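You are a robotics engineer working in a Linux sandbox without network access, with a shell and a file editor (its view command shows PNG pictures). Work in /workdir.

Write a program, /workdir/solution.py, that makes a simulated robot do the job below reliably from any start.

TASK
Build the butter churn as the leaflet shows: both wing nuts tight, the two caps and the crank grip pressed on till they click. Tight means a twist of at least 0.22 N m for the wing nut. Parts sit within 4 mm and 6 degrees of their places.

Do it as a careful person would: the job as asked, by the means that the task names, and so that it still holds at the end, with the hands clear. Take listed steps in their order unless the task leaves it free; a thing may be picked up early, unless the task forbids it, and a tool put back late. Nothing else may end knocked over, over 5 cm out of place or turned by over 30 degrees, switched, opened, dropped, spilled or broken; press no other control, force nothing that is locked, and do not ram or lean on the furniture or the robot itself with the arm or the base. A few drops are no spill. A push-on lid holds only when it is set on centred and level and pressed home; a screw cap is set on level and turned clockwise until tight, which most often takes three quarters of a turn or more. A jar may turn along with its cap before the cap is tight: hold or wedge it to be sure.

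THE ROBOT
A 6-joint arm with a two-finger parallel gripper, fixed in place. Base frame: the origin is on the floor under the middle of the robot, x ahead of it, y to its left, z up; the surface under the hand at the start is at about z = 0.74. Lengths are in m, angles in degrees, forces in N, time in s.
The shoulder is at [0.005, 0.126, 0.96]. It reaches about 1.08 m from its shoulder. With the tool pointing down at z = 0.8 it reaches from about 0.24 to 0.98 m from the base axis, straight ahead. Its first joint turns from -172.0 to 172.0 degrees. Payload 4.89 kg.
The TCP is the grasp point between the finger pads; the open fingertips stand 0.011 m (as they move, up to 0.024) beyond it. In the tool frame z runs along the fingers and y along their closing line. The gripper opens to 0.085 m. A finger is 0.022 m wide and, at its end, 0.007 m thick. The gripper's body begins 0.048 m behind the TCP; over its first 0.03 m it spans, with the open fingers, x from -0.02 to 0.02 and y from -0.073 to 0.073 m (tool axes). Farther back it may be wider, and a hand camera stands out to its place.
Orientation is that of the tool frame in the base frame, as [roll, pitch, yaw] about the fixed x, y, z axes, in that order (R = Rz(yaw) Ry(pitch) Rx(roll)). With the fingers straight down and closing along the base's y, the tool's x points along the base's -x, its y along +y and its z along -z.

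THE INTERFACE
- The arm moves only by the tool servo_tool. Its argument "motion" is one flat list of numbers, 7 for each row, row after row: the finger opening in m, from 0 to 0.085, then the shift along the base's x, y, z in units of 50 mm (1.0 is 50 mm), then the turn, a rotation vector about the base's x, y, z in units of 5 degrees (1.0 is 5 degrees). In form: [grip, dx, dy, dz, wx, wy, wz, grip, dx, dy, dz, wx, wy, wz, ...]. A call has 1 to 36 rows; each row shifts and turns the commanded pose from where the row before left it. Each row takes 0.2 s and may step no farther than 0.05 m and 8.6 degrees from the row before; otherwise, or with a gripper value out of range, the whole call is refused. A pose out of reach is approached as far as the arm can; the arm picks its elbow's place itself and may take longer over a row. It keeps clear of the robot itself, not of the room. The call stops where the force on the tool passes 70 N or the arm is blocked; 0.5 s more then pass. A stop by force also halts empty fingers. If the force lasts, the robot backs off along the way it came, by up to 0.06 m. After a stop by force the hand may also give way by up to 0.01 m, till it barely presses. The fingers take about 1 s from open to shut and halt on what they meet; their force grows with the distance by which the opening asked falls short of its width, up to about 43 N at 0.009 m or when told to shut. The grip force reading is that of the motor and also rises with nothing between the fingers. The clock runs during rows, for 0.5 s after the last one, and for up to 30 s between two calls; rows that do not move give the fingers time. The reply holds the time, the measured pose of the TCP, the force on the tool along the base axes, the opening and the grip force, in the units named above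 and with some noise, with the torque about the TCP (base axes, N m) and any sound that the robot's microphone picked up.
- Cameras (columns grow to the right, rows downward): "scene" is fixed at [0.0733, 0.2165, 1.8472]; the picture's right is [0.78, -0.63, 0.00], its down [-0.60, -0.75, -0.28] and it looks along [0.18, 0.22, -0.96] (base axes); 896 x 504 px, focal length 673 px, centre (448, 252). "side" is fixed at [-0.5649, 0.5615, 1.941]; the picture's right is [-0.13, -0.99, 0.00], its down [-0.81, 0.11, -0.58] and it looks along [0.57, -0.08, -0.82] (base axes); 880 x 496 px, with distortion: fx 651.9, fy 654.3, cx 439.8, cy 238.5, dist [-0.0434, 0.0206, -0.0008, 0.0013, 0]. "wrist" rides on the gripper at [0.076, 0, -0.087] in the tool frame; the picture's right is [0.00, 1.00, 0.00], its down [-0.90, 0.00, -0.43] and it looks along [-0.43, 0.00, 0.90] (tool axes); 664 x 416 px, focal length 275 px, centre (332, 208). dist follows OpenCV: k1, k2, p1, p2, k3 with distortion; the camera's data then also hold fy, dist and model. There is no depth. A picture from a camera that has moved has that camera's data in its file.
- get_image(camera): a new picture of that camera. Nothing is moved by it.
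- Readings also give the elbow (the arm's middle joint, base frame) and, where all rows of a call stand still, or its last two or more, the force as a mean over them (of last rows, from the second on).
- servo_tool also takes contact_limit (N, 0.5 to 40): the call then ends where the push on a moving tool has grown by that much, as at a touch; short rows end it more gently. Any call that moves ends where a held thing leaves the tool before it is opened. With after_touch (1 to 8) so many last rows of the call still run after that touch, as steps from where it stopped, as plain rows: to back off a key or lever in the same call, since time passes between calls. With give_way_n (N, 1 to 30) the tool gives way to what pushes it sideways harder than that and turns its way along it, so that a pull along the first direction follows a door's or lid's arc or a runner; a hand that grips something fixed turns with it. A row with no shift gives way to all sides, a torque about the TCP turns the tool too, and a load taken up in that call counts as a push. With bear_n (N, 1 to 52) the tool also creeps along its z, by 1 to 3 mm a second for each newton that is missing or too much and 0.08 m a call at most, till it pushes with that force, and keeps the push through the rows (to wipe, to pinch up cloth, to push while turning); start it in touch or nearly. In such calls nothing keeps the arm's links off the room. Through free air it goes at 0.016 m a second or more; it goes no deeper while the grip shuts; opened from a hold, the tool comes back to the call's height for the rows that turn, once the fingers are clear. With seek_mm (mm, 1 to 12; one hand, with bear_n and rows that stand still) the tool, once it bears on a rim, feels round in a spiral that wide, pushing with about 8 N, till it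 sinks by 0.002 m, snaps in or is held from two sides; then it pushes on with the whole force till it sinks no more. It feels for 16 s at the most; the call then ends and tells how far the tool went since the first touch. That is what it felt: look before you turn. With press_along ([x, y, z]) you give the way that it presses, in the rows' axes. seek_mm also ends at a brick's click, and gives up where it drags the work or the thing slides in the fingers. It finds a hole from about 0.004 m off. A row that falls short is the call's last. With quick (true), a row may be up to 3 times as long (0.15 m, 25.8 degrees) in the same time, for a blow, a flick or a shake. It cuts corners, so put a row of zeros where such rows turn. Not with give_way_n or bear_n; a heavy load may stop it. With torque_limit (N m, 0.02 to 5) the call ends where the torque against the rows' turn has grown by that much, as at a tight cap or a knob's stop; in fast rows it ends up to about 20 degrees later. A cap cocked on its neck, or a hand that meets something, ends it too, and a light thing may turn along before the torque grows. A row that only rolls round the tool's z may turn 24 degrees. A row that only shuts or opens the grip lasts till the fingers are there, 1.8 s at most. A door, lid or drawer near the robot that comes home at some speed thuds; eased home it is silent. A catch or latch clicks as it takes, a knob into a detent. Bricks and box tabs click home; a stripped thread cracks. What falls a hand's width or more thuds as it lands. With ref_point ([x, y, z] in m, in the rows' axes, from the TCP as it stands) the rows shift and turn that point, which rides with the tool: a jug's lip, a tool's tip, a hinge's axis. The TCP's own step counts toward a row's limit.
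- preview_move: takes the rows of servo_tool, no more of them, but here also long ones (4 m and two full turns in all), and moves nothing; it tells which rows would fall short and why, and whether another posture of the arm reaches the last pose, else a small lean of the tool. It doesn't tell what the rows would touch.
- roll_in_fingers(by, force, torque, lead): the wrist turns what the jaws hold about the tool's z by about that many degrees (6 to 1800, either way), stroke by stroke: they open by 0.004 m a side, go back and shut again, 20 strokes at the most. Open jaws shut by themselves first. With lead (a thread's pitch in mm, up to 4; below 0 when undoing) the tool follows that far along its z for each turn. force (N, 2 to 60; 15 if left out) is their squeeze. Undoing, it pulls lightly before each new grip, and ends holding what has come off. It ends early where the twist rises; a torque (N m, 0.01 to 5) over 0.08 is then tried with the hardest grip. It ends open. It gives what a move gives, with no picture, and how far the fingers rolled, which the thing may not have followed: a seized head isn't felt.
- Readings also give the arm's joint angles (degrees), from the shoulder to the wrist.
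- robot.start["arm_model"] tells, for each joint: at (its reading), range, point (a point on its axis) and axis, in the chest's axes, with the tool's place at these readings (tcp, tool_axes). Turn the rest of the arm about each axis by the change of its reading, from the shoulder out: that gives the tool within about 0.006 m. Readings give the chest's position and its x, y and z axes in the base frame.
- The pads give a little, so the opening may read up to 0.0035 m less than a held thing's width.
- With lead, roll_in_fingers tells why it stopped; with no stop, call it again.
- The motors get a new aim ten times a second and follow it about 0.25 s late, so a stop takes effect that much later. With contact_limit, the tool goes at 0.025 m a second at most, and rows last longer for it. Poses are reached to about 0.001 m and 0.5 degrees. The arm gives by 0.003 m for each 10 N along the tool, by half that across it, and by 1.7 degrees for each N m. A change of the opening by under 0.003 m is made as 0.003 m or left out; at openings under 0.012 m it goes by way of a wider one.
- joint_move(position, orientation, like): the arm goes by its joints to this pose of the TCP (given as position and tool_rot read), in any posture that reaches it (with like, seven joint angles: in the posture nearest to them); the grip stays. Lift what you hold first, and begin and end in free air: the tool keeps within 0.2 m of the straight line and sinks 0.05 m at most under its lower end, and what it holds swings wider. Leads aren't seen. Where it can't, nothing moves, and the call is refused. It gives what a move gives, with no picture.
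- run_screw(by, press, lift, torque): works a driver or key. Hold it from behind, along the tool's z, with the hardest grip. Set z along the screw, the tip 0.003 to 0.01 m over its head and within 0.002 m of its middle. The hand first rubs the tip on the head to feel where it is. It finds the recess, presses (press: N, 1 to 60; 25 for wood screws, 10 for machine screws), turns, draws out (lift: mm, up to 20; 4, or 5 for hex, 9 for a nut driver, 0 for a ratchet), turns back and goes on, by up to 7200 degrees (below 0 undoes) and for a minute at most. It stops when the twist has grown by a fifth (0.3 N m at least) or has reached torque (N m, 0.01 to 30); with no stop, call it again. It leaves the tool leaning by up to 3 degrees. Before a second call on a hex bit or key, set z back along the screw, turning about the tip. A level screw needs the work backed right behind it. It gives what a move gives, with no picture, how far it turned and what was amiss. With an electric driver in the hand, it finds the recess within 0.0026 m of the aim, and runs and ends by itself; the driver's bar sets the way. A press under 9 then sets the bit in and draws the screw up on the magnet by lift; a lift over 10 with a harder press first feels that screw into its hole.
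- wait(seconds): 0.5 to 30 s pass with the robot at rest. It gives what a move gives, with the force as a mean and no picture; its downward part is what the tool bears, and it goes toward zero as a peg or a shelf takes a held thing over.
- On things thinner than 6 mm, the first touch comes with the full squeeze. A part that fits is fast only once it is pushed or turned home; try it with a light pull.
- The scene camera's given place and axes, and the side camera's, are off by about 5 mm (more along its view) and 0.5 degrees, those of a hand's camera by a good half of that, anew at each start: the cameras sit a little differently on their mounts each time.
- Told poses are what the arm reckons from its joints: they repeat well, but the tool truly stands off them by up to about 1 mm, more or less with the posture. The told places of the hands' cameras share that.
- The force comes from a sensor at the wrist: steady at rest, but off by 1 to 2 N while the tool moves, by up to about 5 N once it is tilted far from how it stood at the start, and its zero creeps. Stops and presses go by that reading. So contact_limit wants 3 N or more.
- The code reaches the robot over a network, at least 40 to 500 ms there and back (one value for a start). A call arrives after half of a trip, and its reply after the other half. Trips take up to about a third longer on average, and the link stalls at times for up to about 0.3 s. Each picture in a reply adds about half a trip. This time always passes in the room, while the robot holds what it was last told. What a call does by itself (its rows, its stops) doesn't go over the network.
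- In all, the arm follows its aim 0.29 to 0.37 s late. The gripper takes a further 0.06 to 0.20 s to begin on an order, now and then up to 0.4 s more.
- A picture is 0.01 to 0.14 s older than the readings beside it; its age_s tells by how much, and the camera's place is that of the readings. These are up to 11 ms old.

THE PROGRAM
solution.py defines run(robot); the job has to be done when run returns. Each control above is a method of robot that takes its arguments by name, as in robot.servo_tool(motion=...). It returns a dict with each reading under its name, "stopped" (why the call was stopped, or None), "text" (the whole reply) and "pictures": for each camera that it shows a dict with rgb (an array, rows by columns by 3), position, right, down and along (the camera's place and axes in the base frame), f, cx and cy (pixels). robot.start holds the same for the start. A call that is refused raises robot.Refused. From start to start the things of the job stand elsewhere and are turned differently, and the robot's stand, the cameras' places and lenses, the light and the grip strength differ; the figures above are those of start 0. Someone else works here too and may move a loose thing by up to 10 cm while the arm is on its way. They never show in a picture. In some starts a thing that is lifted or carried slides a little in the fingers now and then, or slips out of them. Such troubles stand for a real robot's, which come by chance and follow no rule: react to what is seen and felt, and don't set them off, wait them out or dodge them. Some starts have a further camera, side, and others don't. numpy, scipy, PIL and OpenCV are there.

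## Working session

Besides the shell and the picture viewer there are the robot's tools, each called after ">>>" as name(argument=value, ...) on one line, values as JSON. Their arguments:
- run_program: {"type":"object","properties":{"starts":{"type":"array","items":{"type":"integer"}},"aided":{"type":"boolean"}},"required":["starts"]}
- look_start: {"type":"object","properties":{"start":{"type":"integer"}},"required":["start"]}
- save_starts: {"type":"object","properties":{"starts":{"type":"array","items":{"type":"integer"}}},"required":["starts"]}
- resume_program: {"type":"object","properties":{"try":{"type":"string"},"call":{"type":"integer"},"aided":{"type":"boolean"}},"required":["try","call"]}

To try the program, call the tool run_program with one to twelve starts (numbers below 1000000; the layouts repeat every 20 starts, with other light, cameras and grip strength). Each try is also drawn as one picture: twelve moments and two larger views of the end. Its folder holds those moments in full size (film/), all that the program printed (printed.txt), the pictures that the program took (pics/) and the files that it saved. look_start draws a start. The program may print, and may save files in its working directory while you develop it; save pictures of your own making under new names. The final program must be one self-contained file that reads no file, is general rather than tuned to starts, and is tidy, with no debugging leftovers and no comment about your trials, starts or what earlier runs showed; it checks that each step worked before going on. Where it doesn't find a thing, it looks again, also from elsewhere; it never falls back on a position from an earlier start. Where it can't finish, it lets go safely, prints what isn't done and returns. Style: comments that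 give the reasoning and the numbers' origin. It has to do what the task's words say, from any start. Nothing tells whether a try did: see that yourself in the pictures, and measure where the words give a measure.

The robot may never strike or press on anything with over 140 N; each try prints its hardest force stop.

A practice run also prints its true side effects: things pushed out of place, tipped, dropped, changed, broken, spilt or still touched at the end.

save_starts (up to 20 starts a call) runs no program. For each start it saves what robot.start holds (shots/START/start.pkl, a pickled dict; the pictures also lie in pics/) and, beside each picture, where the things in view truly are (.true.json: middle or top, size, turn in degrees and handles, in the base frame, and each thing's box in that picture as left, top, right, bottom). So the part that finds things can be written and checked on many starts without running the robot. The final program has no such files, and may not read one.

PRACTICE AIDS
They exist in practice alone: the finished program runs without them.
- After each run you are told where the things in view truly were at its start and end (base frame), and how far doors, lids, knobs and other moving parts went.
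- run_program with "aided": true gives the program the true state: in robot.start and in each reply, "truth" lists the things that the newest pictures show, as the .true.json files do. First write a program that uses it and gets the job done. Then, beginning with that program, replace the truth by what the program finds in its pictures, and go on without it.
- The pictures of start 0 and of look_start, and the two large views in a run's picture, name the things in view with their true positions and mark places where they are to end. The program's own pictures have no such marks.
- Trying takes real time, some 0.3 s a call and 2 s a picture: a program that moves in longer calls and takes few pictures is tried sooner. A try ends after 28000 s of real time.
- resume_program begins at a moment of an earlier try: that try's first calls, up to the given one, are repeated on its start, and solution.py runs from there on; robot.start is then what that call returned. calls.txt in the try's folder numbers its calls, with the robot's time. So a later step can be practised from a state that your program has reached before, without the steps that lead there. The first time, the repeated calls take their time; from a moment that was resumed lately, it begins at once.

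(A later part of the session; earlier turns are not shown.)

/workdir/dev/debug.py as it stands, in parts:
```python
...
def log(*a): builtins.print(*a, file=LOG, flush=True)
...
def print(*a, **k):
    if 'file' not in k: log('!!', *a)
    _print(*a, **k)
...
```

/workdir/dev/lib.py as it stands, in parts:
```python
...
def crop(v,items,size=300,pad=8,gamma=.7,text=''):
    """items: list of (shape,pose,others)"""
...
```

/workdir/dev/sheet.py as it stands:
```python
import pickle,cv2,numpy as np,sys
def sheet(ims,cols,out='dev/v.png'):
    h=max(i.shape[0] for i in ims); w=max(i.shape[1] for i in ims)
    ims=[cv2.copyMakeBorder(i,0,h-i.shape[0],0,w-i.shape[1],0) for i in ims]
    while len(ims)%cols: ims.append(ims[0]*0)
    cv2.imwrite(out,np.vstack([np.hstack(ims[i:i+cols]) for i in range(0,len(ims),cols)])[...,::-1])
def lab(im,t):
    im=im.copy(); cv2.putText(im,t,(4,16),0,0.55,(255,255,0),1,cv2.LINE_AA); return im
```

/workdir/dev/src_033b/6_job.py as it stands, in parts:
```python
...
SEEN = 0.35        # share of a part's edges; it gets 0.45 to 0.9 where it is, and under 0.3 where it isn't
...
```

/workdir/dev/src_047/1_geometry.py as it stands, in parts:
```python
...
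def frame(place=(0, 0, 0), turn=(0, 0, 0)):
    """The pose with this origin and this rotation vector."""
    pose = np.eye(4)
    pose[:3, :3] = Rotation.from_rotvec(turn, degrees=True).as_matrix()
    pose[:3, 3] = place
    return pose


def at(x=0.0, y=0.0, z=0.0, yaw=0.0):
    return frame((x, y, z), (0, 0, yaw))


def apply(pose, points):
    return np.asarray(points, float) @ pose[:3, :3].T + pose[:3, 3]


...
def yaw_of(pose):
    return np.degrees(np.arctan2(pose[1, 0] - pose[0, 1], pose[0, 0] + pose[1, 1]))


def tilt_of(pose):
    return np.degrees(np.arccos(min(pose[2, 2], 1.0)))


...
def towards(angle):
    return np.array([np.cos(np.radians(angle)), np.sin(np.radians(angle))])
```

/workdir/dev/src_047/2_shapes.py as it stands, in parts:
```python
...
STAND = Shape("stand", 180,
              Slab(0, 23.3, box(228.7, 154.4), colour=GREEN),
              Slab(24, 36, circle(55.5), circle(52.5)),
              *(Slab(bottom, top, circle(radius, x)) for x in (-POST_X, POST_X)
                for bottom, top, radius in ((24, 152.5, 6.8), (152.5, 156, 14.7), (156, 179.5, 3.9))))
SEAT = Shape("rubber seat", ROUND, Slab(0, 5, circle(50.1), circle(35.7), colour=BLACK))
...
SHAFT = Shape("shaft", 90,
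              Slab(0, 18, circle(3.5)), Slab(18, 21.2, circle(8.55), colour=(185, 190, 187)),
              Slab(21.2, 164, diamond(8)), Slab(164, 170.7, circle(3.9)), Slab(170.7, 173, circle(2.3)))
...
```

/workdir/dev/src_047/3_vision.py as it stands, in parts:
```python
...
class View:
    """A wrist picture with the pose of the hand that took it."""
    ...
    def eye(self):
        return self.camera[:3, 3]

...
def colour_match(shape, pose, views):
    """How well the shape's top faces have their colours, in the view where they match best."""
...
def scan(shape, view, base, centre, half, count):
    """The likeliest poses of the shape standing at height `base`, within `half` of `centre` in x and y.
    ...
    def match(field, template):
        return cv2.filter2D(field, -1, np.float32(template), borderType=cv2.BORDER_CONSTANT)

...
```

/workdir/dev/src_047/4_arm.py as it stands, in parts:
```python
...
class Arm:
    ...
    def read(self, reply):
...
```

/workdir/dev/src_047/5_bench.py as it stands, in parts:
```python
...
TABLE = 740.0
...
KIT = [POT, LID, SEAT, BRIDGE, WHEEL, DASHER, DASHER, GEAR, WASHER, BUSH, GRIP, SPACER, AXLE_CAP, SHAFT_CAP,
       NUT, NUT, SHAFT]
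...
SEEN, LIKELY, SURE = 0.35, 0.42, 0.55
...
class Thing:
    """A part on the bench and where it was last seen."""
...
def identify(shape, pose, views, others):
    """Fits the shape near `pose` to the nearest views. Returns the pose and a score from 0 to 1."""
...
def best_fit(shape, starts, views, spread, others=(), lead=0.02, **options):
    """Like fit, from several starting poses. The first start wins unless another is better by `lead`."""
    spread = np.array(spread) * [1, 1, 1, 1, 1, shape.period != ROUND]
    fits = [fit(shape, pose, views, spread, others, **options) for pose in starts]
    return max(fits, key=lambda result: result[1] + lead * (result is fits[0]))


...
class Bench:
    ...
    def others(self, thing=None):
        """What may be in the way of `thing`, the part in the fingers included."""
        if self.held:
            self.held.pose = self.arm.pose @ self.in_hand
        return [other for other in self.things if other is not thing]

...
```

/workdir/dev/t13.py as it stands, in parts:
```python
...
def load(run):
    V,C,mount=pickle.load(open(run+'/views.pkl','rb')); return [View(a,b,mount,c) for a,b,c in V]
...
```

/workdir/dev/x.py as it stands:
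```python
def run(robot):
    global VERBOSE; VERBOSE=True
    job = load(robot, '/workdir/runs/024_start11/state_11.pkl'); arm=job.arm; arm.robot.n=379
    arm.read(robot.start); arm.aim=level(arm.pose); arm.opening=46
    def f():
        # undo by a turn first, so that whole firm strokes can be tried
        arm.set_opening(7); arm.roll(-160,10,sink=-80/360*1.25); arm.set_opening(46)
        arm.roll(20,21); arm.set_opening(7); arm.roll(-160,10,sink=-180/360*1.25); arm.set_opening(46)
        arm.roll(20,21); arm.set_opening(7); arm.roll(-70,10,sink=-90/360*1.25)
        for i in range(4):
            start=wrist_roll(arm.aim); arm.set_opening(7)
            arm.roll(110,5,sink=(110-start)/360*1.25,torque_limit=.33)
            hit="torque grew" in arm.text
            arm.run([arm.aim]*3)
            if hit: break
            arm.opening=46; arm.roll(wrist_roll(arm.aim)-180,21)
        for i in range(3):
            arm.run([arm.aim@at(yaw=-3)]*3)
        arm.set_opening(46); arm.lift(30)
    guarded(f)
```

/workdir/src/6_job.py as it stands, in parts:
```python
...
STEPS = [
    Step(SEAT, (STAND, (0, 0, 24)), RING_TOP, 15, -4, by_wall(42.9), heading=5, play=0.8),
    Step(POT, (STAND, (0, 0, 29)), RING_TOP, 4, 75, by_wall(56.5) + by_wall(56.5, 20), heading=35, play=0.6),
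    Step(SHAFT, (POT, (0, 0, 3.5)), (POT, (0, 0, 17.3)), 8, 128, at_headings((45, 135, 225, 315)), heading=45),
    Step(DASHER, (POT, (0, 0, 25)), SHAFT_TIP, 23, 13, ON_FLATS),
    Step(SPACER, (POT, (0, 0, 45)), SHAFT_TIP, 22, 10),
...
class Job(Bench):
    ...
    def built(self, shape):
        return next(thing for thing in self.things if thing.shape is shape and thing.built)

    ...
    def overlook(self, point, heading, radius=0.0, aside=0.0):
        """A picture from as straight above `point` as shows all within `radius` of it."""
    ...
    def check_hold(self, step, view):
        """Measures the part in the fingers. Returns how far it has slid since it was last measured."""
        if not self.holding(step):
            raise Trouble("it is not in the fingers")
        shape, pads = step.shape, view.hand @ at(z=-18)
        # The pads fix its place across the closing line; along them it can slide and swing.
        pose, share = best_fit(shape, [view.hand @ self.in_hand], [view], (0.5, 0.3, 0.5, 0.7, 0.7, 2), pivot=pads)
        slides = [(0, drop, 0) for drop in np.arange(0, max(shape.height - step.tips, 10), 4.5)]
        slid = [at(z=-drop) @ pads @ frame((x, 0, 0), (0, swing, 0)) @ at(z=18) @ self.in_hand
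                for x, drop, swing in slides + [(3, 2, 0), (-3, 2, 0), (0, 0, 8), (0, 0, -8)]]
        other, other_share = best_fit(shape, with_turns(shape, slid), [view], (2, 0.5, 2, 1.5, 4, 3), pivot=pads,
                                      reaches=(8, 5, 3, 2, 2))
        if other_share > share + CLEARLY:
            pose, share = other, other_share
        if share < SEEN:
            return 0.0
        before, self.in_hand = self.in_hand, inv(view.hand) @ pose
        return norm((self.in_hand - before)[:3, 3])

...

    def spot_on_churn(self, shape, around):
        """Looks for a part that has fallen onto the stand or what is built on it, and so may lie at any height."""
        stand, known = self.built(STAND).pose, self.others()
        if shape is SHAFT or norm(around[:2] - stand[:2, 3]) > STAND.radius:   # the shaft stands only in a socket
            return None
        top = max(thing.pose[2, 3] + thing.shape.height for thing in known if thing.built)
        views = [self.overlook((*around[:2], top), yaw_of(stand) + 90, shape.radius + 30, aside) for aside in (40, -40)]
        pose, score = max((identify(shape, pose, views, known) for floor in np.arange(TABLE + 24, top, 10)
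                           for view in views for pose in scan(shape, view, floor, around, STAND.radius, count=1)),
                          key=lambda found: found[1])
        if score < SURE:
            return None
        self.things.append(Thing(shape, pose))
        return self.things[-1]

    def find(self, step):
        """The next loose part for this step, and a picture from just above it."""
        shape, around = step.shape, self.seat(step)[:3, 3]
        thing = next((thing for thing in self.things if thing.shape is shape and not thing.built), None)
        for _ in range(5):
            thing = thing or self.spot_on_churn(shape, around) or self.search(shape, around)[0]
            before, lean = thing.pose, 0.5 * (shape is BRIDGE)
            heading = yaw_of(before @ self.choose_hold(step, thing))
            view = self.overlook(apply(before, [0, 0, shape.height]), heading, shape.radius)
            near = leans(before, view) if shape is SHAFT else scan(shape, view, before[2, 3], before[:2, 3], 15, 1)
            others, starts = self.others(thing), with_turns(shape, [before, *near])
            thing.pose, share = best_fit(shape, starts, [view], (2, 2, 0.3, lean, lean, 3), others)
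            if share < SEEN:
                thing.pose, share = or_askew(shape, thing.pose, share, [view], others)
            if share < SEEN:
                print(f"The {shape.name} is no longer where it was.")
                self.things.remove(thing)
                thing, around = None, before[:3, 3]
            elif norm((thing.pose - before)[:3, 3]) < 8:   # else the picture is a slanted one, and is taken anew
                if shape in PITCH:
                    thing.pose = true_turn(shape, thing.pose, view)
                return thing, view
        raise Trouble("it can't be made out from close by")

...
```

```bash
cd /workdir; for s in 0 16 5; do echo == $s; grep -v "^   #\|short" runs/050_start$s/log.txt | cut -c1-170 | head -40; done
```

```text
== 0
  0 or_askew pot v[5, 0, 1, 7] 0.28 [387.53 846.12 729.73   4.48   0.74   0.04] d [-0.89 -0.65 -1.14 -2.26  0.74  0.04]
  1 or_askew pot v[6, 7, 1, 5] 0.27 [571.14 577.65 742.44   4.78   0.78   0.05] d [-0.29 -3.27  0.8  -1.96  0.78  0.05]
  2 or_askew pot v[6, 1] 0.28 [626.25 625.4  756.36   6.37   0.55   0.03] d [-1.05 -0.44  1.14 -0.38  0.55  0.03]
  3 or_askew pot v[6, 1, 7, 5] 0.27 [523.94 579.58 745.04  -4.4    7.56   0.  ] d [-11.66 -17.6    0.81 -11.14   7.56   0.  ]
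  4 or_askew pot v[6, 7, 1, 5] 0.29 [555.99 571.67 746.     3.14  -4.     0.04] d [ 7.36 -6.5  -0.31 -3.6  -4.    0.04]
  5 or_askew splash lid v[5, 0, 1, 6] 0.28 [363.85 791.66 748.85   4.1    4.56   0.26] d [ 0.66 -1.31 -0.75 -2.44  4.56  0.26]
  6 or_askew splash lid v[5, 0, 1, 6] 0.30 [401.35 807.86 743.61  -1.85   2.48   0.14] d [ 0.38 -2.71  0.66 -8.4   2.48  0.14]
  7 or_askew splash lid v[6, 1, 5] 0.25 [638.01 613.31 740.42   2.12   2.     0.11] d [-1.24 -2.52 -0.07 -4.42  2.    0.11]
  8 or_askew splash lid v[6, 1, 5, 4] 0.30 [645.61 650.33 739.62   5.04   1.49   0.09] d [ 1.39  2.25 -2.3  -1.51  1.49  0.09]
  9 or_askew splash lid v[6, 7, 1, 0] 0.30 [572.03 564.94 734.46   1.07   2.17   0.12] d [-0.21 -2.39 -0.55 -5.47  2.17  0.12]
  10 or_askew rubber seat v[6, 7, 1, 0] 0.29 [559.28 559.4  742.83   3.36   5.02   0.34] d [-0.3   1.02 -2.23 -4.27  5.02  0.34]
  11 or_askew rubber seat v[8, 9] 0.26 [514.81  78.88 760.36   0.78  -2.28  -0.15] d [-1.65  0.05  2.07 -6.85 -2.28 -0.15]
  12 or_askew bridge v[3, 2] 0.31 [-170.04  614.68  740.78   -6.62   -6.12  135.45] d [ 0.93  4.18 -1.16 -3.72 -3.28 -0.08]
  13 or_askew bridge v[3, 2] 0.24 [-130.31  573.69  751.41    9.06    2.25  -44.87] d [ 5.35  2.72 -0.69  6.19 -0.61  0.02]
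  14 or_askew bridge v[4, 3, 2] 0.24 [-183.05  840.36  725.75   -4.19   -0.09   45.03] d [ 2.77 -5.19 -0.63 -7.06  2.78  0.05]
  15 or_askew bridge v[5, 0, 1, 4] 0.25 [188.57 560.   739.21  -5.9   -0.49  58.58] d [ 4.67 -5.81  0.06 -8.01  2.97 -0.04]
  16 or_askew bridge v[8, 9] 0.17 [ 740.16   21.43  734.4    22.88   -0.5  -135.18] d [ 5.62 -2.1   6.51 25.76 -3.36  0.02]
  17 or_askew crank wheel v[5, 4, 0, 1] 0.25 [114.66 615.11 740.08   4.8   -0.    -2.61] d [ 0.   -3.4  -0.2  -4.43 -0.45  0.17]
  18 or_askew crank wheel v[5, 4, 0, 1] 0.24 [ 116.19  614.92  739.96    3.17    5.24 -101.61] d [ 1.6  -3.69 -0.12  4.27 -3.93 -4.79]
  19 or_askew crank wheel v[5, 0, 1, 6] 0.30 [ 343.7   792.95  744.51   -8.2     0.1  -155.68] d [-2.03 -1.44  0.38  0.24 -3.67  0.26]
  20 or_askew crank wheel v[6, 1, 7, 0] 0.26 [541.23 562.   746.66   3.69   5.97 -47.99] d [-0.77 -2.15  0.58 -2.52 -0.87 -0.2 ]
  21 or_askew crank wheel v[6, 7, 1, 0] 0.28 [549.76 554.76 745.46  -4.81  13.68 -33.19] d [ -5.75  -4.03  -0.33 -12.36   8.35   2.08]
  22 or_askew dasher v[5, 4, 0, 6] 0.32 [320.55 770.79 736.56  -2.52   2.42   9.51] d [ -1.01  -0.44  -4.53 -12.37   4.44  -2.05]
  23 or_askew dasher v[6, 1, 5, 4] 0.29 [637.99 641.9  740.29   2.78 -10.43 153.79] d [-5.1  -3.12 -1.91 11.84 -6.06 -0.48]
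  24 or_askew dasher v[6, 0, 5] 0.32 [647.05 581.92 743.15  11.52  -9.58 166.04] d [-5.43 -8.2  -1.92 21.38 -7.63 -2.77]
  25 or_askew dasher v[6, 1, 7, 0] 0.30 [518.46 535.86 737.37   6.85   2.97  16.67] d [-0.64 -1.3  -1.93 -2.97  5.15  4.17]
  26 or_askew dasher v[9, 8, 1] 0.27 [456.08 211.08 737.95 -10.24  -5.63 104.08] d [ 2.69 -0.55 -0.31 -7.28  3.97 -3.02]
  27 or_askew dasher v[5, 4, 0, 6] 0.32 [320.55 770.79 736.56  -2.52   2.42   9.51] d [ -1.01  -0.44  -4.53 -12.37   4.44  -2.05]
  28 or_askew dasher v[6, 1, 5, 4] 0.29 [637.99 641.9  740.29   2.78 -10.43 153.79] d [-5.1  -3.12 -1.91 11.84 -6.06 -0.48]
  29 or_askew dasher v[6, 0, 5] 0.32 [647.05 581.92 743.15  11.52  -9.58 166.04] d [-5.43 -8.2  -1.92 21.38 -7.63 -2.77]
  30 or_askew dasher v[6, 1, 7, 0] 0.30 [518.46 535.86 737.37   6.85   2.97  16.67] d [-0.64 -1.3  -1.93 -2.97  5.15  4.17]
  31 or_askew dasher v[9, 8, 1] 0.27 [456.08 211.08 737.95 -10.24  -5.63 104.08] d [ 2.69 -0.55 -0.31 -7.28  3.97 -3.02]
== 0 call 21 real 354 sim clock: 37.2 clicks 0
##### rubber seat
  32 find rubber seat v[10] 0.66 [174.52 702.92 751.46  -0.    -0.     0.  ] d [-0.07  0.31  0.23 -0.   -0.   -0.  ]
  33 pick rubber seat v[10, 11] 0.63 [174.44 702.8  751.56  -0.    -0.     0.  ] d [-0.09 -0.12  0.1   0.   -0.    0.  ]
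  34 or_askew rubber seat v[10, 11] 0.63 [174.43 702.8  751.58   0.06  -0.04  -0.  ] d [-0.01 -0.67 -0.03 -7.56 -0.04 -0.  ]
  35 pick rubber seat v[11] 0.61 [174.28 702.74 751.43  -0.    -0.     0.  ] d [-0.15 -0.06 -0.13  0.   -0.   -0.  ]
  36 check_hold rubber seat v[12] 0.55 [   0.25   42.94  -19.97    0.84    0.53 -105.  ] d [ 0.31  0.04 -0.31  0.86  0.43  0.  ]
  37 check_hold rubber seat v[12] 0.52 [   0.24   42.91  -20.04    0.97    0.79 -105.  ] d [ 0.3   0.01 -0.38  1.    0.69  0.  ]
== 16
  0 or_askew pot v[5, 4, 2, 3] 0.16 [234.39 570.91 751.32  -5.08   7.72   0.03] d [-11.4  -21.97   1.35 -11.82   7.72   0.03]
  1 or_askew pot v[5, 0, 6] 0.25 [567.72 675.34 745.66   7.9    0.27   0.02] d [-0.6   1.54 -0.12  1.16  0.27  0.02]
  2 or_askew pot v[6, 1] 0.33 [758.96 429.08 735.82   4.04   0.39   0.02] d [-3.8  -6.21  3.09 -2.7   0.39  0.02]
  3 or_askew splash lid v[5, 4, 0, 6] 0.25 [560.28 633.2  745.53   4.79   4.71   0.27] d [ 0.55 -0.76 -0.36 -1.76  4.71  0.27]
  4 or_askew splash lid v[5, 0, 6, 7] 0.25 [582.24 658.46 744.28   3.45   3.16   0.18] d [ 0.08 -0.61 -1.17 -3.1   3.16  0.18]
  5 or_askew splash lid v[5, 4, 0, 6] 0.25 [535.64 634.9  737.99   1.98   0.75   0.04] d [ 0.33 -1.28 -0.86 -4.56  0.75  0.04]
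  6 or_askew splash lid v[5, 0, 6, 7] 0.29 [604.27 668.17 743.12  -5.4   -2.13   0.12] d [  0.5   -5.62  -0.95 -11.95  -2.13   0.12]
  7 or_askew splash lid v[6, 1, 5] 0.26 [753.82 410.91 742.68   4.45   3.29   0.19] d [ 0.65 -0.92 -2.45 -2.1   3.29  0.19]
  8 or_askew splash lid v[6, 1, 5, 4] 0.29 [714.86 433.83 752.23  -9.04   0.39  -0.02] d [ -1.21  -4.93   1.8  -15.59   0.39  -0.02]
  9 or_askew splash lid v[6, 1, 5] 0.29 [772.89 391.98 739.38   2.32   1.56   0.09] d [-0.99 -2.02  0.93 -4.23  1.56  0.09]
  10 or_askew splash lid v[6, 1, 4] 0.26 [846.67 475.23 739.58   5.84   1.5    0.09] d [ 2.84 -0.79 -0.86 -0.71  1.5   0.09]
  11 or_askew rubber seat v[5, 4, 3, 2] 0.26 [242.41 595.89 751.82  -1.86  -5.37   0.36] d [-0.21 -1.62  1.25 -9.49 -5.37  0.36]
  12 or_askew rubber seat v[6, 1, 5] 0.26 [738.19 409.18 755.33   4.91  -1.55  -0.1 ] d [ 1.07  0.15  0.73 -2.72 -1.55 -0.1 ]
  13 or_askew rubber seat v[8, 6, 9, 1] 0.29 [576.7    2.55 754.12  -1.03  -3.49   0.06] d [ 0.06 -0.25 -0.21 -8.66 -3.49  0.06]
  14 or_askew rubber seat v[8, 9, 1] 0.25 [572.46 -28.46 752.01   7.58  -2.27  -0.15] d [-0.58 -1.46  0.47 -0.05 -2.27 -0.15]
  15 or_askew bridge v[3, 2] 0.18 [-23.54 866.19 734.    24.49   0.19  45.21] d [-4.73 -2.91  6.88 21.63  3.07 -0.04]
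  16 or_askew bridge v[3, 2] 0.16 [ -1.09 883.68 727.72   2.81   0.21  45.18] d [ 0.37 -2.62  0.48 -0.05  3.09 -0.08]
  17 or_askew bridge v[4, 5] 0.16 [ 133.6  1019.61  728.31    6.5     0.1    44.94] d [-1.43  0.19  0.49  3.63  2.97  0.01]
  18 or_askew bridge v[8, 9] 0.25 [412.68 -11.08 734.49  -0.09   0.15 -45.18] d [-0.61 -2.14 -3.19 -2.94 -2.73  0.08]
  19 or_askew bridge v[8, 9] 0.23 [ 554.58 -108.07  739.44   -3.27   -1.01  134.86] d [ 1.92 -2.27 -0.83 -0.41  1.87  0.01]
  20 or_askew bridge v[8, 9] 0.23 [491.72 -45.21 740.6    2.21   0.8  -45.11] d [ 1.43 -2.37 -0.83 -0.65 -2.08  0.01]
  21 or_askew crank wheel v[5, 4, 0, 6] 0.29 [520.77 631.44 741.16   0.38  11.57  45.55] d [-3.7  -9.28 -2.38 -5.79 18.45 -2.59]
  22 or_askew crank wheel v[5, 4, 0, 6] 0.26 [522.81 648.64 742.08   2.65   3.77 -62.26] d [ 0.52 -1.   -1.25 -1.83 -4.31 -1.31]
  23 or_askew crank wheel v[7, 8, 6, 9] 0.32 [580.53   2.02 742.89 -11.42  10.55  34.66] d [  0.9  -13.23  -2.12 -18.86  16.02  -1.69]
  24 or_askew dasher v[5, 4, 0, 2] 0.23 [284.82 544.57 741.52  -3.15  -8.05 136.52] d [-0.22 -0.61 -0.29  3.94 -0.92  1.66]
  25 or_askew dasher v[5, 4, 0, 6] 0.27 [502.03 619.28 743.84   7.24  -1.17  13.06] d [-2.07 -0.15  0.15 -2.66  0.61  2.88]
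  26 or_askew dasher v[5, 0, 4, 6] 0.27 [557.81 629.72 743.45   1.51  -2.01  56.54] d [-0.68 -2.96 -0.76 -3.95  6.43 -0.55]
  27 or_askew dasher v[5, 4, 0, 6] 0.28 [523.38 673.93 739.4   -2.18  -7.77 145.3 ] d [-0.77 -0.43 -2.62  5.8  -1.66  2.75]
  28 or_askew dasher v[5, 4, 0, 6] 0.30 [517.7  616.76 747.3   -5.77  -8.47  94.27] d [ 0.69 -1.86 -0.03 -5.14  1.56  0.69]
  29 or_askew dasher v[5, 0, 4, 6] 0.30 [530.69 594.26 746.1   -0.6  -19.79  66.39] d [  1.06   0.93   1.98  -5.15 -10.83   3.26]
  30 or_askew dasher v[6, 1, 4] 0.29 [778.86 449.78 744.92  13.24  -1.1   13.46] d [-0.27 -0.57  0.27  3.36  0.76  2.81]
  31 or_askew dasher v[6, 1, 4] 0.35 [807.89 435.48 746.79   6.59  -8.03  35.83] d [ 0.65 -0.72  0.15 -1.49 -2.05 -0.67]
  32 or_askew dasher v[6, 1, 4] 0.35 [793.72 477.72 747.71   2.75  -9.38 128.36] d [-4.74 -1.85  1.23  9.6  -2.03 -4.65]
  33 or_askew dasher v[6, 7, 9, 1] 0.25 [523.14 135.45 738.12   0.42   5.97 162.13] d [ 1.51 -3.97 -0.29  9.93  9.24  1.09]
  34 or_askew dasher v[6, 1, 9, 7] 0.29 [475.5  189.3  736.03  -5.51   1.03 162.43] d [ 0.97 -1.78 -0.38  4.04  4.18  0.68]
  35 or_askew dasher v[6, 7, 9, 8] 0.26 [521.83 138.89 738.56 -10.    -3.16 163.09] d [ 0.03 -0.22  0.06 -0.46  0.    1.41]
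  36 or_askew dasher v[5, 4, 0, 2] 0.23 [284.82 544.57 741.52  -3.15  -8.05 136.52] d [-0.22 -0.61 -0.29  3.94 -0.92  1.66]
  37 or_askew dasher v[5, 4, 0, 6] 0.27 [502.03 619.28 743.84   7.24  -1.17  13.06] d [-2.07 -0.15  0.15 -2.66  0.61  2.88]
  38 or_askew dasher v[5, 0, 4, 6] 0.27 [557.81 629.72 743.45   1.51  -2.01  56.54] d [-0.68 -2.96 -0.76 -3.95  6.43 -0.55]
  39 or_askew dasher v[5, 4, 0, 6] 0.28 [523.38 673.93 739.4   -2.18  -7.77 145.3 ] d [-0.77 -0.43 -2.62  5.8  -1.66  2.75]
== 5
  0 or_askew pot v[7, 6, 5] 0.27 [925.34 741.25 740.64   1.72  -2.04  -0.12] d [ 3.92 -9.05  0.85 -5.02 -2.04 -0.12]
  1 or_askew pot v[6, 7, 1, 8] 0.30 [717.63 621.62 741.34  -2.68   4.66  -0.  ] d [ -9.76 -16.53  -3.03  -9.42   4.66  -0.  ]
  2 or_askew pot v[6, 7, 5, 1] 0.27 [662.59 700.89 746.88   5.36  -1.01  -0.06] d [-0.93 -2.79 -0.19 -1.38 -1.01 -0.06]
  3 or_askew pot v[6, 7, 8, 9] 0.27 [734.85 595.65 748.51   2.21   5.72   0.06] d [-12.41  -5.54   1.03  -4.53   5.72   0.06]
  4 or_askew splash lid v[6, 7, 8, 0] 0.26 [833.19 670.45 741.48  11.44 -11.07  -0.64] d [  2.85   0.51   3.93   4.9  -11.07  -0.64]
  5 or_askew splash lid v[6, 7, 5, 1] 0.31 [679.3  709.04 741.86   5.34  -2.81  -0.16] d [-0.1  -0.13  1.09 -1.21 -2.81 -0.16]
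  6 or_askew splash lid v[6, 7, 8, 1] 0.29 [756.33 613.3  737.11   6.76   3.53   0.2 ] d [-0.93 -1.05  2.    0.21  3.53  0.2 ]
  7 or_askew splash lid v[6, 7, 1, 8] 0.30 [732.91 641.74 730.27   1.22   5.98   0.34] d [-1.85  1.09 -2.33 -5.33  5.98  0.34]
  8 or_askew splash lid v[6, 1, 5, 8] 0.31 [760.63 685.61 759.72   7.82   2.03   0.12] d [-3.02 -3.53  3.64  1.27  2.03  0.12]
  9 or_askew splash lid v[6, 1, 5, 8] 0.28 [755.13 674.53 742.2    6.46  -1.74  -0.1 ] d [ 0.64  0.3  -1.29 -0.09 -1.74 -0.1 ]
  10 or_askew rubber seat v[9, 1] 0.29 [629.27 131.27 755.89  -7.67   6.     0.24] d [ -0.84   0.58   1.9  -15.3    6.     0.24]
  11 or_askew bridge v[2, 3] 0.27 [160.23 445.45 784.98   5.23   0.45 -45.07] d [ 1.71  1.07  3.92  2.36 -2.42 -0.09]
  12 or_askew bridge v[2, 3] 0.28 [105.64 497.95 790.37   2.48  -0.72 134.94] d [-3.01 -4.19  1.36  5.35  2.15  0.04]
  13 or_askew bridge v[5, 0, 4, 1] 0.26 [367.75 650.56 739.22  -7.15  -0.06  47.59] d [ 5.86 -7.15 -0.22 -9.89  2.93  0.04]
  14 or_askew bridge v[3, 2] 0.27 [-36.05 693.74 735.81  -4.24  -6.19 135.4 ] d [-1.18  3.6  -2.37 -1.34 -3.35 -0.33]
  15 or_askew bridge v[3, 2] 0.25 [ 45.79 610.53 747.44   4.51   4.86 -44.72] d [ 1.37  1.2  -1.23  1.63  2.    0.1 ]
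  16 or_askew bridge v[3, 2] 0.25 [ 19.3  637.67 743.19   4.94   1.19 -44.91] d [ 1.83  0.39 -2.04  2.07 -1.68  0.16]
  17 or_askew bridge v[4, 5] 0.24 [  2.48 955.97 726.09  -4.47  -0.04  45.  ] d [ 1.93 -0.99 -2.03 -7.34  2.82  0.08]
  18 or_askew bridge v[5, 0, 4, 1] 0.26 [365.21 653.1  735.1   -6.11   2.12  47.61] d [ 2.2  -4.88 -4.03 -8.85  5.11  0.06]
  19 or_askew bridge v[7, 6, 8, 1] 0.35 [768.35 349.26 754.19  10.34  -3.25 144.1 ] d [ -4.36 -11.38   0.52  13.62  -0.86   0.14]
  20 or_askew bridge v[6, 7, 1, 0] 0.23 [688.56 585.67 760.59   4.64  -0.72 -51.6 ] d [ 3.05 -5.45 -2.65  2.09 -3.88 -0.59]
  21 or_askew bridge v[7, 8, 6, 9] 0.29 [805.85 321.73 752.17  10.19  -2.93 143.94] d [-7.28 -9.24  0.71 13.47 -0.54  0.01]
  22 or_askew crank wheel v[3, 2, 0, 1] 0.22 [166.56 627.35 740.07   2.87  -4.61  85.39] d [-1.08 -3.31  0.66  1.97  4.59  1.01]
  23 or_askew crank wheel v[5, 4, 2, 3] 0.27 [255.04 664.53 739.77   5.81   3.11 -11.97] d [-0.53 -3.1  -0.52 -3.24  1.22 -0.21]
  24 or_askew crank wheel v[5, 4, 2, 3] 0.28 [ 254.21  664.05  739.71   -6.6    -0.13 -142.85] d [-1.4  -3.56 -0.53  0.89 -5.53  1.37]
  25 or_askew crank wheel v[6, 7, 8, 1] 0.25 [745.5  595.24 748.39   4.69   1.81  12.47] d [-0.94 -2.41  0.45 -4.34  3.78  0.16]
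  26 or_askew crank wheel v[6, 7, 1, 8] 0.25 [729.13 617.16 742.28  -2.94   6.57 -96.07] d [-1.15 -1.63  2.13 -2.15 -2.63 -1.15]
  27 or_askew crank wheel v[6, 7, 1, 8] 0.24 [ 723.42  587.35  748.01   -8.43   11.42 -129.48] d [ 0.62 -0.16  2.75 -2.41  4.42  1.25]
  28 or_askew crank wheel v[6, 7, 1, 8] 0.25 [737.48 615.68 741.8    0.13  -8.89 112.09] d [-1.1  -0.19 -0.63  3.33 -0.23  1.83]
  29 or_askew crank wheel v[6, 7, 1, 9] 0.27 [713.13 616.8  744.15  -1.3   12.82 -95.52] d [ 0.16  2.85  0.05 -0.32  3.64  0.6 ]
  30 or_askew crank wheel v[6, 7, 8, 1] 0.27 [ 736.25  575.68  744.37    7.32   -7.44 -132.74] d [  0.3  -10.81   0.45  13.47 -14.33  -0.98]
  31 or_askew crank wheel v[6, 7, 1, 0] 0.26 [ 726.27  636.39  742.69  -12.6     3.66 -144.59] d [-0.95  0.7  -1.44 -5.06 -1.69  0.01]
  32 or_askew crank wheel v[9, 1] 0.34 [629.16 130.73 744.85 -11.95  -1.1  -37.22] d [ -4.2  -10.16  -0.33 -19.29  -6.71   0.14]
  33 or_askew dasher v[5, 4, 6, 0] 0.30 [535.74 874.32 745.21  -4.97   4.45  85.33] d [ 3.11 -4.8  -0.41 -4.81 14.5  -5.56]
  34 or_askew dasher v[6, 7, 5, 8] 0.27 [791.99 713.71 741.35  10.45  -1.59  11.11] d [ 0.85  2.25 -2.79  0.67  0.74 -2.26]
  35 or_askew dasher v[6, 5, 0, 4] 0.32 [725.68 755.99 743.31  -2.79   1.62   0.95] d [ -0.36  -4.32  -0.05 -12.84   1.64   0.83]
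  36 or_askew dasher v[6, 7, 5, 1] 0.31 [720.07 677.3  747.93   2.13  12.61 139.49] d [ 4.45 -6.17  0.23 10.2  18.61 -3.92]
  37 or_askew dasher v[6, 7, 8, 1] 0.27 [763.49 636.6  743.17  15.22   1.68  13.96] d [-0.92 -0.5   0.95  5.34  3.48  3.61]
  38 or_askew dasher v[6, 7, 8, 1] 0.27 [800.23 645.52 753.29   8.21  -5.53  14.87] d [ 0.42 -2.3   2.81 -1.56 -3.16  1.23]
  39 or_askew dasher v[6, 7, 1, 0] 0.31 [682.55 627.43 746.41  11.07  -2.91  13.51] d [ 2.47  2.27  0.61  1.22 -0.94  2.19]
```

```bash
cd /workdir; grep -l "confirm rubber.* 0.27 " runs/0[2-4]*_*/log.txt; for s in 0 16; do echo == $s; sed -n '/#####/,$p' runs/050_start$s/log.txt | grep -v "^   #\|short\|or_askew" | cut -c1-120 | head -40; done; grep -n "BLACK" src/2_shapes.py | head -3
```

```text
runs/022_start1/log.txt
runs/036_start313/log.txt
runs/048_start610/log.txt
== 0
##### rubber seat
  32 find rubber seat v[10] 0.66 [174.52 702.92 751.46  -0.    -0.     0.  ] d [-0.07  0.31  0.23 -0.   -0.   -0.  ]
  33 pick rubber seat v[10, 11] 0.63 [174.44 702.8  751.56  -0.    -0.     0.  ] d [-0.09 -0.12  0.1   0.   -0.    0.  ]
  35 pick rubber seat v[11] 0.61 [174.28 702.74 751.43  -0.    -0.     0.  ] d [-0.15 -0.06 -0.13  0.   -0.   -0.  ]
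  36 check_hold rubber seat v[12] 0.55 [   0.25   42.94  -19.97    0.84    0.53 -105.  ] d [ 0.31  0.04 -0.31  0.86  0.4
  37 check_hold rubber seat v[12] 0.52 [   0.24   42.91  -20.04    0.97    0.79 -105.  ] d [ 0.3   0.01 -0.38  1.    0.6
!! DROP rubber seat off 107 up 175
!! The rubber seat: the rubber seat is nowhere to be seen.
!! The rubber seat: the rubber seat is nowhere to be seen.
!! The rubber seat: the rubber seat is nowhere to be seen.
!! The rubber seat: the rubber seat is nowhere to be seen.
!! The rubber seat: the rubber seat is nowhere to be seen.
!! GIVEN UP the rubber seat could not be built in
== end call 273 real 764 sim clock: 508.5 clicks 0
== 16
##### rubber seat
  48 find rubber seat v[10] 0.69 [245.27 581.11 751.12  -0.    -0.    -0.  ] d [-0.44  0.58 -0.16  0.   -0.   -0.  ]
  49 pick rubber seat v[10, 11] 0.63 [245.08 580.96 751.54  -0.    -0.    -0.  ] d [-0.19 -0.15  0.42 -0.    0.   -0.  ]
  51 pick rubber seat v[11] 0.60 [244.83 580.95 751.39  -0.    -0.    -0.  ] d [-0.24 -0.01 -0.15  0.   -0.   -0.  ]
  52 check_hold rubber seat v[12] 0.58 [  -0.1    42.6   -20.1     1.02   -0.25 -104.9 ] d [ 0.01 -0.3   0.11  0.97 -0.0
  53 check_hold rubber seat v[12] 0.57 [  -0.17   42.48  -19.95    1.11   -0.26 -104.9 ] d [-0.06 -0.42  0.26  1.06 -0.0
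!! DROP rubber seat off 70 up 176
!! The rubber seat: the rubber seat is nowhere to be seen.
!! The rubber seat: the rubber seat is nowhere to be seen.
!! The rubber seat: the rubber seat is nowhere to be seen.
!! The rubber seat: the rubber seat is nowhere to be seen.
  157 find rubber seat v[103] 0.62 [428.37 350.76 769.83   3.     6.43   0.43] d [-1.48  0.47  1.04 -0.   -0.    0.  ]
  158 pick rubber seat v[103, 104] 0.48 [428.52 350.51 770.17   3.     6.43   0.43] d [ 0.15 -0.25  0.35  0.    0.   -0.
  160 pick rubber seat v[104] 0.37 [429.03 350.13 770.44   3.     6.43   0.43] d [ 0.51 -0.39  0.27  0.   -0.   -0.  ]
  161 check_hold rubber seat v[105] 0.43 [   0.46   42.29  -19.64    0.85    0.15 -164.99] d [ 0.57 -0.61 -0.28  1.16  0
  162 check_hold rubber seat v[105] 0.56 [   0.86   43.    -17.9    -0.22    3.95 -164.98] d [0.98 0.1  1.46 0.09 4.09 0
  163 check_hold rubber seat v[106] 0.16 [   0.29   42.28  -17.43   -0.09    5.23 -164.97] d [-0.57 -0.72  0.46  0.12  1
  164 check_hold rubber seat v[106] 0.23 [  -1.23   43.4   -17.38    6.48   20.77 -164.57] d [-2.09  0.4   0.52  6.7  16
  165 line_up stand v[106] 0.68 [362.73 368.12 739.97   0.    -0.   -57.1 ] d [-0.75  0.06  0.41  0.    0.    0.03]
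  166 check_hold rubber seat v[107] 0.20 [   0.81   42.18  -17.26    0.69    6.02 -164.94] d [-0.05 -0.81  0.64  0.91  2
  167 check_hold rubber seat v[107] 0.36 [  -2.04   41.65  -25.87   -0.8     4.43 -165.  ] d [-2.9  -1.35 -7.97 -0.59  0
  168 check_hold rubber seat v[108] 0.11 [  -3.5    40.84  -28.23    1.29    4.71 -164.91] d [-1.47 -0.81 -2.36  2.1   0
  169 check_hold rubber seat v[108] 0.33 [  -4.2    41.73  -34.28   -1.24    6.17 -165.  ] d [-2.16  0.08 -8.42 -0.44  1
  170 line_up stand v[108] 0.50 [362.72 368.07 739.96   0.    -0.   -57.22] d [-0.01 -0.05 -0.    0.    0.   -0.12]
  171 confirm rubber seat v[109, 110] 0.17 [361.34 372.11 763.96  -0.05  -0.05 142.85] d [-1.38  4.04 -0.   -0.05 -0.05 
  172 confirm rubber seat v[110] 0.16 [361.16 370.53 763.97  -0.01  -0.   142.85] d [-1.56  2.47  0.   -0.01 -0.    0.  
!! The rubber seat: it is not seen on its seat.
!! GIVEN UP the rubber seat could not be built in
== end call 267 real 830 sim clock: 573.4 clicks 0
122:RED, BLACK, STEEL, YELLOW, BROWN = (163, 65, 55), (49, 50, 49), (160, 165, 162), (198, 165, 60), (104, 73, 53)
133:SEAT = Shape("rubber seat", ROUND, Slab(0, 5, circle(50.1), circle(35.7), colour=BLACK))
166:                 Slab(0, 12.7, circle(10.8), colour=BLACK), Slab(12.7, 15, circle(8.9), colour=BLACK))
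```

```bash
cd /workdir/dev; cat > t34.py <<'EOF'
"""spot_on_churn offline: top candidates"""
from lib import *
from multiprocessing import Pool
def one(a):
    run,ns=a
    V,C,mount=pickle.load(open(f'/workdir/runs/{run}/views.pkl','rb')); view=lambda n:View(V[n][0],V[n][1],mount,V[n][2])
    S=pickle.load(open(f'/workdir/runs/{run}/state_end.pkl','rb')); st=[p for n,p,b in S['things'] if n=='stand'][0]
    known=[Thing(STAND,st)]; shape=SEAT; around=st[:3,3]; top=st[2,3]+STAND.height
    if ns is None:
        ns=[n for n in range(len(V)) if abs(view(n).eye[2]-(top+160))<3 and n>12][:2]
    views=[view(n) for n in ns]; out=[]
    t=time.time()
    for floor in np.arange(TABLE+24,top,10):
        for v in views:
            for pose in scan(shape,v,floor,around,STAND.radius,count=1):
                p,s=identify(shape,pose,views,known); out.append((s,colour_match(shape,p,views),floor,(inv(st)@p)[:3,3],tilt_of(p)))
    out.sort(key=lambda o:-o[0])
    return f'{run} {ns} {time.time()-t:.0f}s\n'+'\n'.join(f'   score {s:.2f} col {c:.2f} floor {f:.0f} {p} tilt {t:.0f}' for s,c,f,p,t in out[:3])
if __name__=='__main__':
    with Pool(2) as p:
        for r in p.map(one,[(f'050_start{s}',None) for s in (0,2,7,10,13,16,19)]): print(r)
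EOF
python t34.py
```

```text
050_start0 [13, 14] 4s
   score 0.36 col 0.80 floor 784 [-4.92 67.51 25.8 ] tilt 9
   score 0.36 col 0.80 floor 794 [-4.94 67.69 25.43] tilt 9
   score 0.36 col 0.80 floor 784 [-4.94 67.77 25.27] tilt 9
050_start2 [16, 17] 4s
   score 0.55 col 0.97 floor 774 [ 0.35 -5.4  28.31] tilt 7
   score 0.55 col 0.97 floor 764 [ 0.32 -5.38 28.26] tilt 7
   score 0.55 col 0.97 floor 764 [ 0.32 -5.38 28.26] tilt 7
050_start7 [16, 17] 5s
   score 0.61 col 0.96 floor 804 [-1.99 -7.16 33.72] tilt 9
   score 0.60 col 0.96 floor 794 [-2.09 -7.12 32.5 ] tilt 9
   score 0.60 col 0.96 floor 794 [-2.11 -7.11 32.31] tilt 9
050_start10 [] 0s

050_start13 [13, 14] 5s
   score 0.55 col 0.88 floor 764 [-65.25 111.33  12.46] tilt 15
   score 0.55 col 0.88 floor 764 [-65.24 111.31  12.49] tilt 15
   score 0.34 col 0.74 floor 784 [-62.52  98.71  19.07] tilt 0
050_start16 [13, 14] 4s
   score 0.54 col 0.91 floor 774 [51.4  46.55 29.14] tilt 7
   score 0.54 col 0.91 floor 764 [51.4  46.57 29.09] tilt 7
   score 0.54 col 0.91 floor 764 [51.4  46.57 29.09] tilt 7
050_start19 [16, 17] 2s
   score 0.70 col 0.94 floor 804 [ -0.83 -33.25  36.06] tilt 2
   score 0.70 col 0.93 floor 764 [ -0.85 -33.22  35.95] tilt 0
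   score 0.70 col 0.93 floor 794 [ -0.85 -33.22  36.08] tilt 0
```

```bash
cd /workdir/dev; cat > t35.py <<'EOF'
"""false positives of spot_on_churn: look for the next part in the confirm views of the step before"""
from lib import *
import re,collections
from multiprocessing import Pool
SH={s.name:s for s in [STAND,*KIT]}
def one(run):
    V,C,mount=pickle.load(open(run+'/views.pkl','rb')); view=lambda n:View(V[n][0],V[n][1],mount,V[n][2]); out=[]; k=-1; last={}
    for l in open(run+'/log.txt'):
        if l.startswith('#####'): k+=1
        m=re.match(r'\s+(\d+) confirm (.*) v\[(\d+), (\d+)\] ([\d.]+)',l)
        if m: last[k]=(int(m[3]),int(m[4]))
    for k,ns in last.items():
        S=pickle.load(open(f'{run}/state_{k+1}.pkl','rb')); known=[]
        for n,p,b in S['things']: known.append(Thing(SH[n],p)); known[-1].built=b
        views=[view(n) for n in ns]; top=max(t.pose[2,3]+t.shape.height for t in known if t.built); st=known[0].pose
        for step in STEPS[k+1:k+2] if k<13 else STEPS[14:]:
            shape=step.shape
            if shape is SHAFT: continue
            best=(0,st)
            for floor in np.arange(TABLE+24,top,10):
                for pose in scan(shape,views[1],floor,st[:3,3],STAND.radius,count=2):
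                    p,s=identify(shape,pose,views,known)
                    if any(t.shape is shape and t.built and norm((p-t.pose)[:3,3])<10 for t in known): continue
                    if s>best[0]: best=(s,p)
            out.append((shape.name,best[0],(inv(st)@best[1])[:3,3]))
    return out
if __name__=='__main__':
    runs=sorted(glob.glob('/workdir/runs/047_*'))[:6]
    with Pool(2) as p: R=sum(p.map(one,runs,1),[])
    by=collections.defaultdict(list)
    for n,s,p in R: by[n].append((s,p))
    for n,a in by.items(): a.sort(key=lambda x:-x[0]); print(n,np.array([x[0] for x in a]),a[0][1])
EOF
time python t35.py
```

```text
pot [0.27 0.21 0.2  0.14 0.12 0.1 ] [125.84 178.6   91.46]
dasher [0.69 0.55 0.39 0.35 0.24 0.24 0.2  0.2  0.18 0.18 0.18 0.13] [-239.66   70.14    6.62]
spacer [0.54 0.52 0.49 0.49 0.43 0.41] [-1.08 -0.45 23.58]
splash lid [0.26 0.2  0.14 0.13 0.13 0.09] [ 90.71 111.23 205.6 ]
bridge [0.9  0.34 0.33 0.26 0.25 0.24] [-11.9  -64.16   9.15]
thrust washer [0.49 0.42 0.35 0.35 0.32 0.28] [-13.14  48.53  84.64]
flanged bush [0.64 0.3  0.15 0.13 0.12 0.07] [184.63  16.09   5.26]
wing nut [0.65 0.59 0.57 0.47 0.47 0.44 0.41 0.38 0.37 0.35 0.33 0.29] [-17.55 -63.23 124.37]
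small gear [0.09 0.07 0.06 0.06 0.05 0.05] [-159.01  -65.93   14.63]
crank wheel [0.09 0.08 0.06 0.06 0.05 0.04] [-99.24  38.24 193.41]
black cap [0.38 0.37 0.36 0.35 0.28 0.25] [-140.99   64.55   36.27]
yellow cap [0.15 0.14 0.12 0.11 0.11 0.1 ] [  1.55   1.25 182.52]
crank grip [0.26 0.2  0.2  0.19 0.19 0.16] [-107.97   85.44  145.2 ]
real	4m11.239s
user	8m13.285s
sys	0m3.578s
```

```bash
cd /workdir/dev; cat > t36.py <<'EOF'
"""seat on the stand offline: steeper starts"""
from lib import *
from multiprocessing import Pool
def one(run):
    V,C,mount=pickle.load(open(f'/workdir/runs/{run}/views.pkl','rb')); view=lambda n:View(V[n][0],V[n][1],mount,V[n][2])
    S=pickle.load(open(f'/workdir/runs/{run}/state_end.pkl','rb')); st=[p for n,p,b in S['things'] if n=='stand'][0]
    known=[Thing(STAND,st)]; shape=SEAT; around=st[:3,3]; top=st[2,3]+STAND.height
    ns=[n for n in range(len(V)) if abs(view(n).eye[2]-(top+160))<3 and n>12][:2]
    views=[view(n) for n in ns]; out=[]
    t=time.time()
    for v in views:
        for pose in scan(shape,v,TABLE+30,around,STAND.radius,count=2):
            starts=[pose]+[pose@frame(turn=(*lean*towards(a),0)) for lean in (10,22) for a in range(0,360,45)]
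            p,s=best_fit(shape,starts,views,(4,4,6,6,6,0),known,reaches=(8,6,4,3,2,2))
            out.append((s*np.sqrt(colour_match(shape,p,views)),colour_match(shape,p,views),(inv(st)@p)[:3,3],tilt_of(p)))
    out.sort(key=lambda o:-o[0])
    return f'{run} {ns} {time.time()-t:.0f}s\n'+'\n'.join(f'   score {s:.2f} col {c:.2f} {p} tilt {t:.0f}' for s,c,p,t in out)
if __name__=='__main__':
    with Pool(2) as p:
        for r in p.map(one,[f'050_start{s}' for s in (0,2,7,13,16,19)]): print(r)
EOF
python t36.py; ls /workdir/runs/050_start0
```

```text
050_start0 [13, 14] 3s
   score 0.37 col 0.81 [-5.09 67.13 26.67] tilt 10
   score 0.36 col 0.80 [-5.01 67.28 26.34] tilt 10
   score 0.27 col 0.64 [-0.05 -2.73 33.71] tilt 2
   score 0.23 col 0.61 [ 0.02 -3.25 34.2 ] tilt 5
050_start2 [16, 17] 3s
   score 0.55 col 0.97 [ 0.36 -5.43 28.66] tilt 7
   score 0.55 col 0.97 [ 0.36 -5.43 28.66] tilt 7
   score 0.16 col 0.61 [18.24 -0.6  25.75] tilt 22
   score 0.16 col 0.53 [-1.5  18.35 29.27] tilt 12
050_start7 [16, 17] 3s
   score 0.58 col 0.96 [-2.22 -7.23 31.56] tilt 9
   score 0.58 col 0.96 [-2.22 -7.23 31.56] tilt 9
   score 0.17 col 0.51 [17.22  9.13 36.32] tilt 4
   score 0.17 col 0.46 [ 4.1  16.46 33.35] tilt 15
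050_start13 [13, 14] 4s
   score 0.55 col 0.88 [-65.32 111.48  12.24] tilt 15
   score 0.55 col 0.88 [-65.3 111.5  12.3] tilt 15
   score 0.24 col 0.57 [ 0.9  -2.58 33.18] tilt 4
   score 0.24 col 0.57 [ 0.9  -2.58 33.18] tilt 4
050_start16 [13, 14] 3s
   score 0.55 col 0.92 [51.44 46.15 31.2 ] tilt 9
   score 0.55 col 0.92 [51.44 46.14 31.21] tilt 9
   score 0.22 col 0.56 [ 0.79 -2.42 33.04] tilt 5
   score 0.22 col 0.56 [ 0.61 -2.43 32.9 ] tilt 4
050_start19 [16, 17] 3s
   score 0.71 col 0.93 [ -0.84 -33.25  35.89] tilt 2
   score 0.71 col 0.93 [ -0.84 -33.25  35.89] tilt 2
   score 0.28 col 0.74 [ 0.56 -2.   30.05] tilt 7
   score 0.24 col 0.66 [ 0.38 -5.81 33.32] tilt 7
calls.txt
film
film.png
log.txt
pics
printed.txt
solution.py
state_0.pkl
state_end.pkl
views.pkl
```

```bash
cd /workdir/dev; cat > t37.py <<'EOF'
from lib import *
run='050_start0'
V,C,mount=pickle.load(open(f'/workdir/runs/{run}/views.pkl','rb')); view=lambda n:View(V[n][0],V[n][1],mount,V[n][2])
S=pickle.load(open(f'/workdir/runs/{run}/state_end.pkl','rb')); st=[p for n,p,b in S['things'] if n=='stand'][0]
known=[Thing(STAND,st)]; views=[view(13),view(14)]
pose=st@at(-5,67,26)
starts=[pose]+[pose@frame(turn=(*lean*towards(a),0)) for lean in (10,22) for a in range(0,360,45)]
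p,s=best_fit(SEAT,starts,views,(4,4,6,6,6,0),known,reaches=(8,6,4,3,2,2))
print(s,inv(st)@p)
ims=[crop(v,[(SEAT,p,known)],size=450,pad=40) for v in views]
h=max(i.shape[0] for i in ims)
cv2.imwrite('v.png',cv2.cvtColor(np.hstack([np.pad(i,((0,h-i.shape[0]),(0,0),(0,0))) for i in ims]),cv2.COLOR_RGB2BGR))
EOF
python t37.py
```

```text
0.7698128307173034 [[ 1.    0.   -0.   -4.35]
 [ 0.    0.92  0.39 76.32]
 [ 0.   -0.39  0.92 24.62]
 [ 0.    0.    0.    1.  ]]
```

View /workdir/dev/v.png

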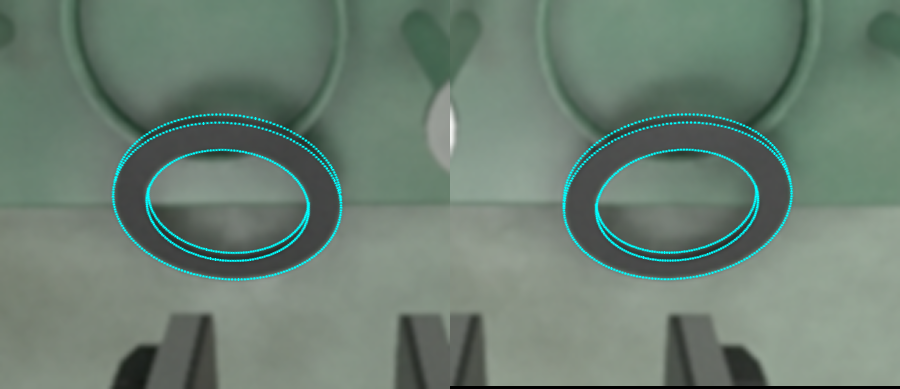

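```bash
cd /workdir/dev; cat ed.py; python - <<'EOF'
import re
p='/workdir/src/6_job.py'; s=open(p).read()
a=s.index('    def spot_on_churn('); b=s.index('    def find(self, step):')
s=s[:a]+'''    def spot_on_stand(self, shape, around):
        """Looks for the rubber seat on the bare stand, where it may have fallen and lean on the ring or the edge."""
        stand, known = self.built(STAND).pose, self.others()
        if shape is not SEAT or norm(around[:2] - stand[:2, 3]) > STAND.radius:
            return None
        views = [self.overlook(apply(stand, [0, 0, STAND.height]), yaw_of(stand) + 90, SEAT.radius + 30, aside)
                 for aside in (40, -40)]
        pose = scan(SEAT, views[0], TABLE + 30, stand[:2, 3], STAND.radius, count=1)[0]
        turns = [(0, 0, 0)] + [(*lean * towards(angle), 0) for lean in (10, 22) for angle in range(0, 360, 45)]
        for _ in range(2):   # a steep lean is found only from the place that a first round gives
            pose, share = best_fit(SEAT, [pose @ frame(turn=turn) for turn in turns], views, (4, 4, 6, 6, 6, 0), known,
                                   reaches=(8, 6, 4, 3, 2, 2))
        if share * np.sqrt(colour_match(SEAT, pose, views)) < LIKELY:
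            return None
        self.things.append(Thing(SEAT, pose))
        return self.things[-1]

'''+s[b:]
s=s.replace('self.spot_on_churn(','self.spot_on_stand(')
old='''        if share < SEEN:
            pose, share = best_fit(shape, starts, views[1:], spread, self.others(thing), **options)
        if share < SEEN:
            if not step.rest:'''
new='''        needed = 0.47 if shape is SEAT else SEEN   # it gets 0.6, but the stand's ring alone lends it up to 0.4
        if share < needed:
            pose, share = best_fit(shape, starts, views[1:], spread, self.others(thing), **options)
        if share < needed:
            if not step.rest:'''
assert old in s; s=s.replace(old,new)
open(p,'w').write(s)
EOF
awk 'length>120' ../src/*.py; grep -n "def frame" -A6 ../src/1_geometry.py; cat > x9b.py <<'EOF'
EOF
cat build.sh; python dry.py 1 0 | tail -3
```

```text
def sub(f,a,b,n=1):
    p='/workdir/src/'+f if '/' not in f else f
    import glob; p=glob.glob(p+'*')[0]; s=open(p).read(); assert s.count(a)>=1,(f,a); assert n==0 or s.count(a)==n,(f,a,s.count(a)); open(p,'w').write(s.replace(a,b))
def between(f,a,b,new):
    import glob; p=glob.glob('/workdir/src/'+f+'*')[0]; s=open(p).read(); i=s.index(a); j=s.index(b,i+1) if b else len(s); open(p,'w').write(s[:i]+new+s[j:])
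26:def frame(place=(0, 0, 0), turn=(0, 0, 0)):
27-    """The pose with this origin and this rotation vector."""
28-    pose = np.eye(4)
29-    pose[:3, :3] = Rotation.from_rotvec(turn, degrees=True).as_matrix()
30-    pose[:3, 3] = place
31-    return pose
32-
#!/bin/sh
# build.sh [x.py]: solution.py from src/, with the dev hooks and a driver appended when one is named
cd /workdir; if [ -n "$1" ]; then cat src/[0-9]_*.py dev/debug.py "$1" > solution.py; else cat src/[0-9]_*.py > solution.py; fi; python3 -m py_compile solution.py
Given up: the crank won't stay in the leaflet's position. Not built in: nothing.
399 moves 5 s
```

```bash
cd /workdir; dev/build.sh dev/x9.py
```

```text
(no output)
```

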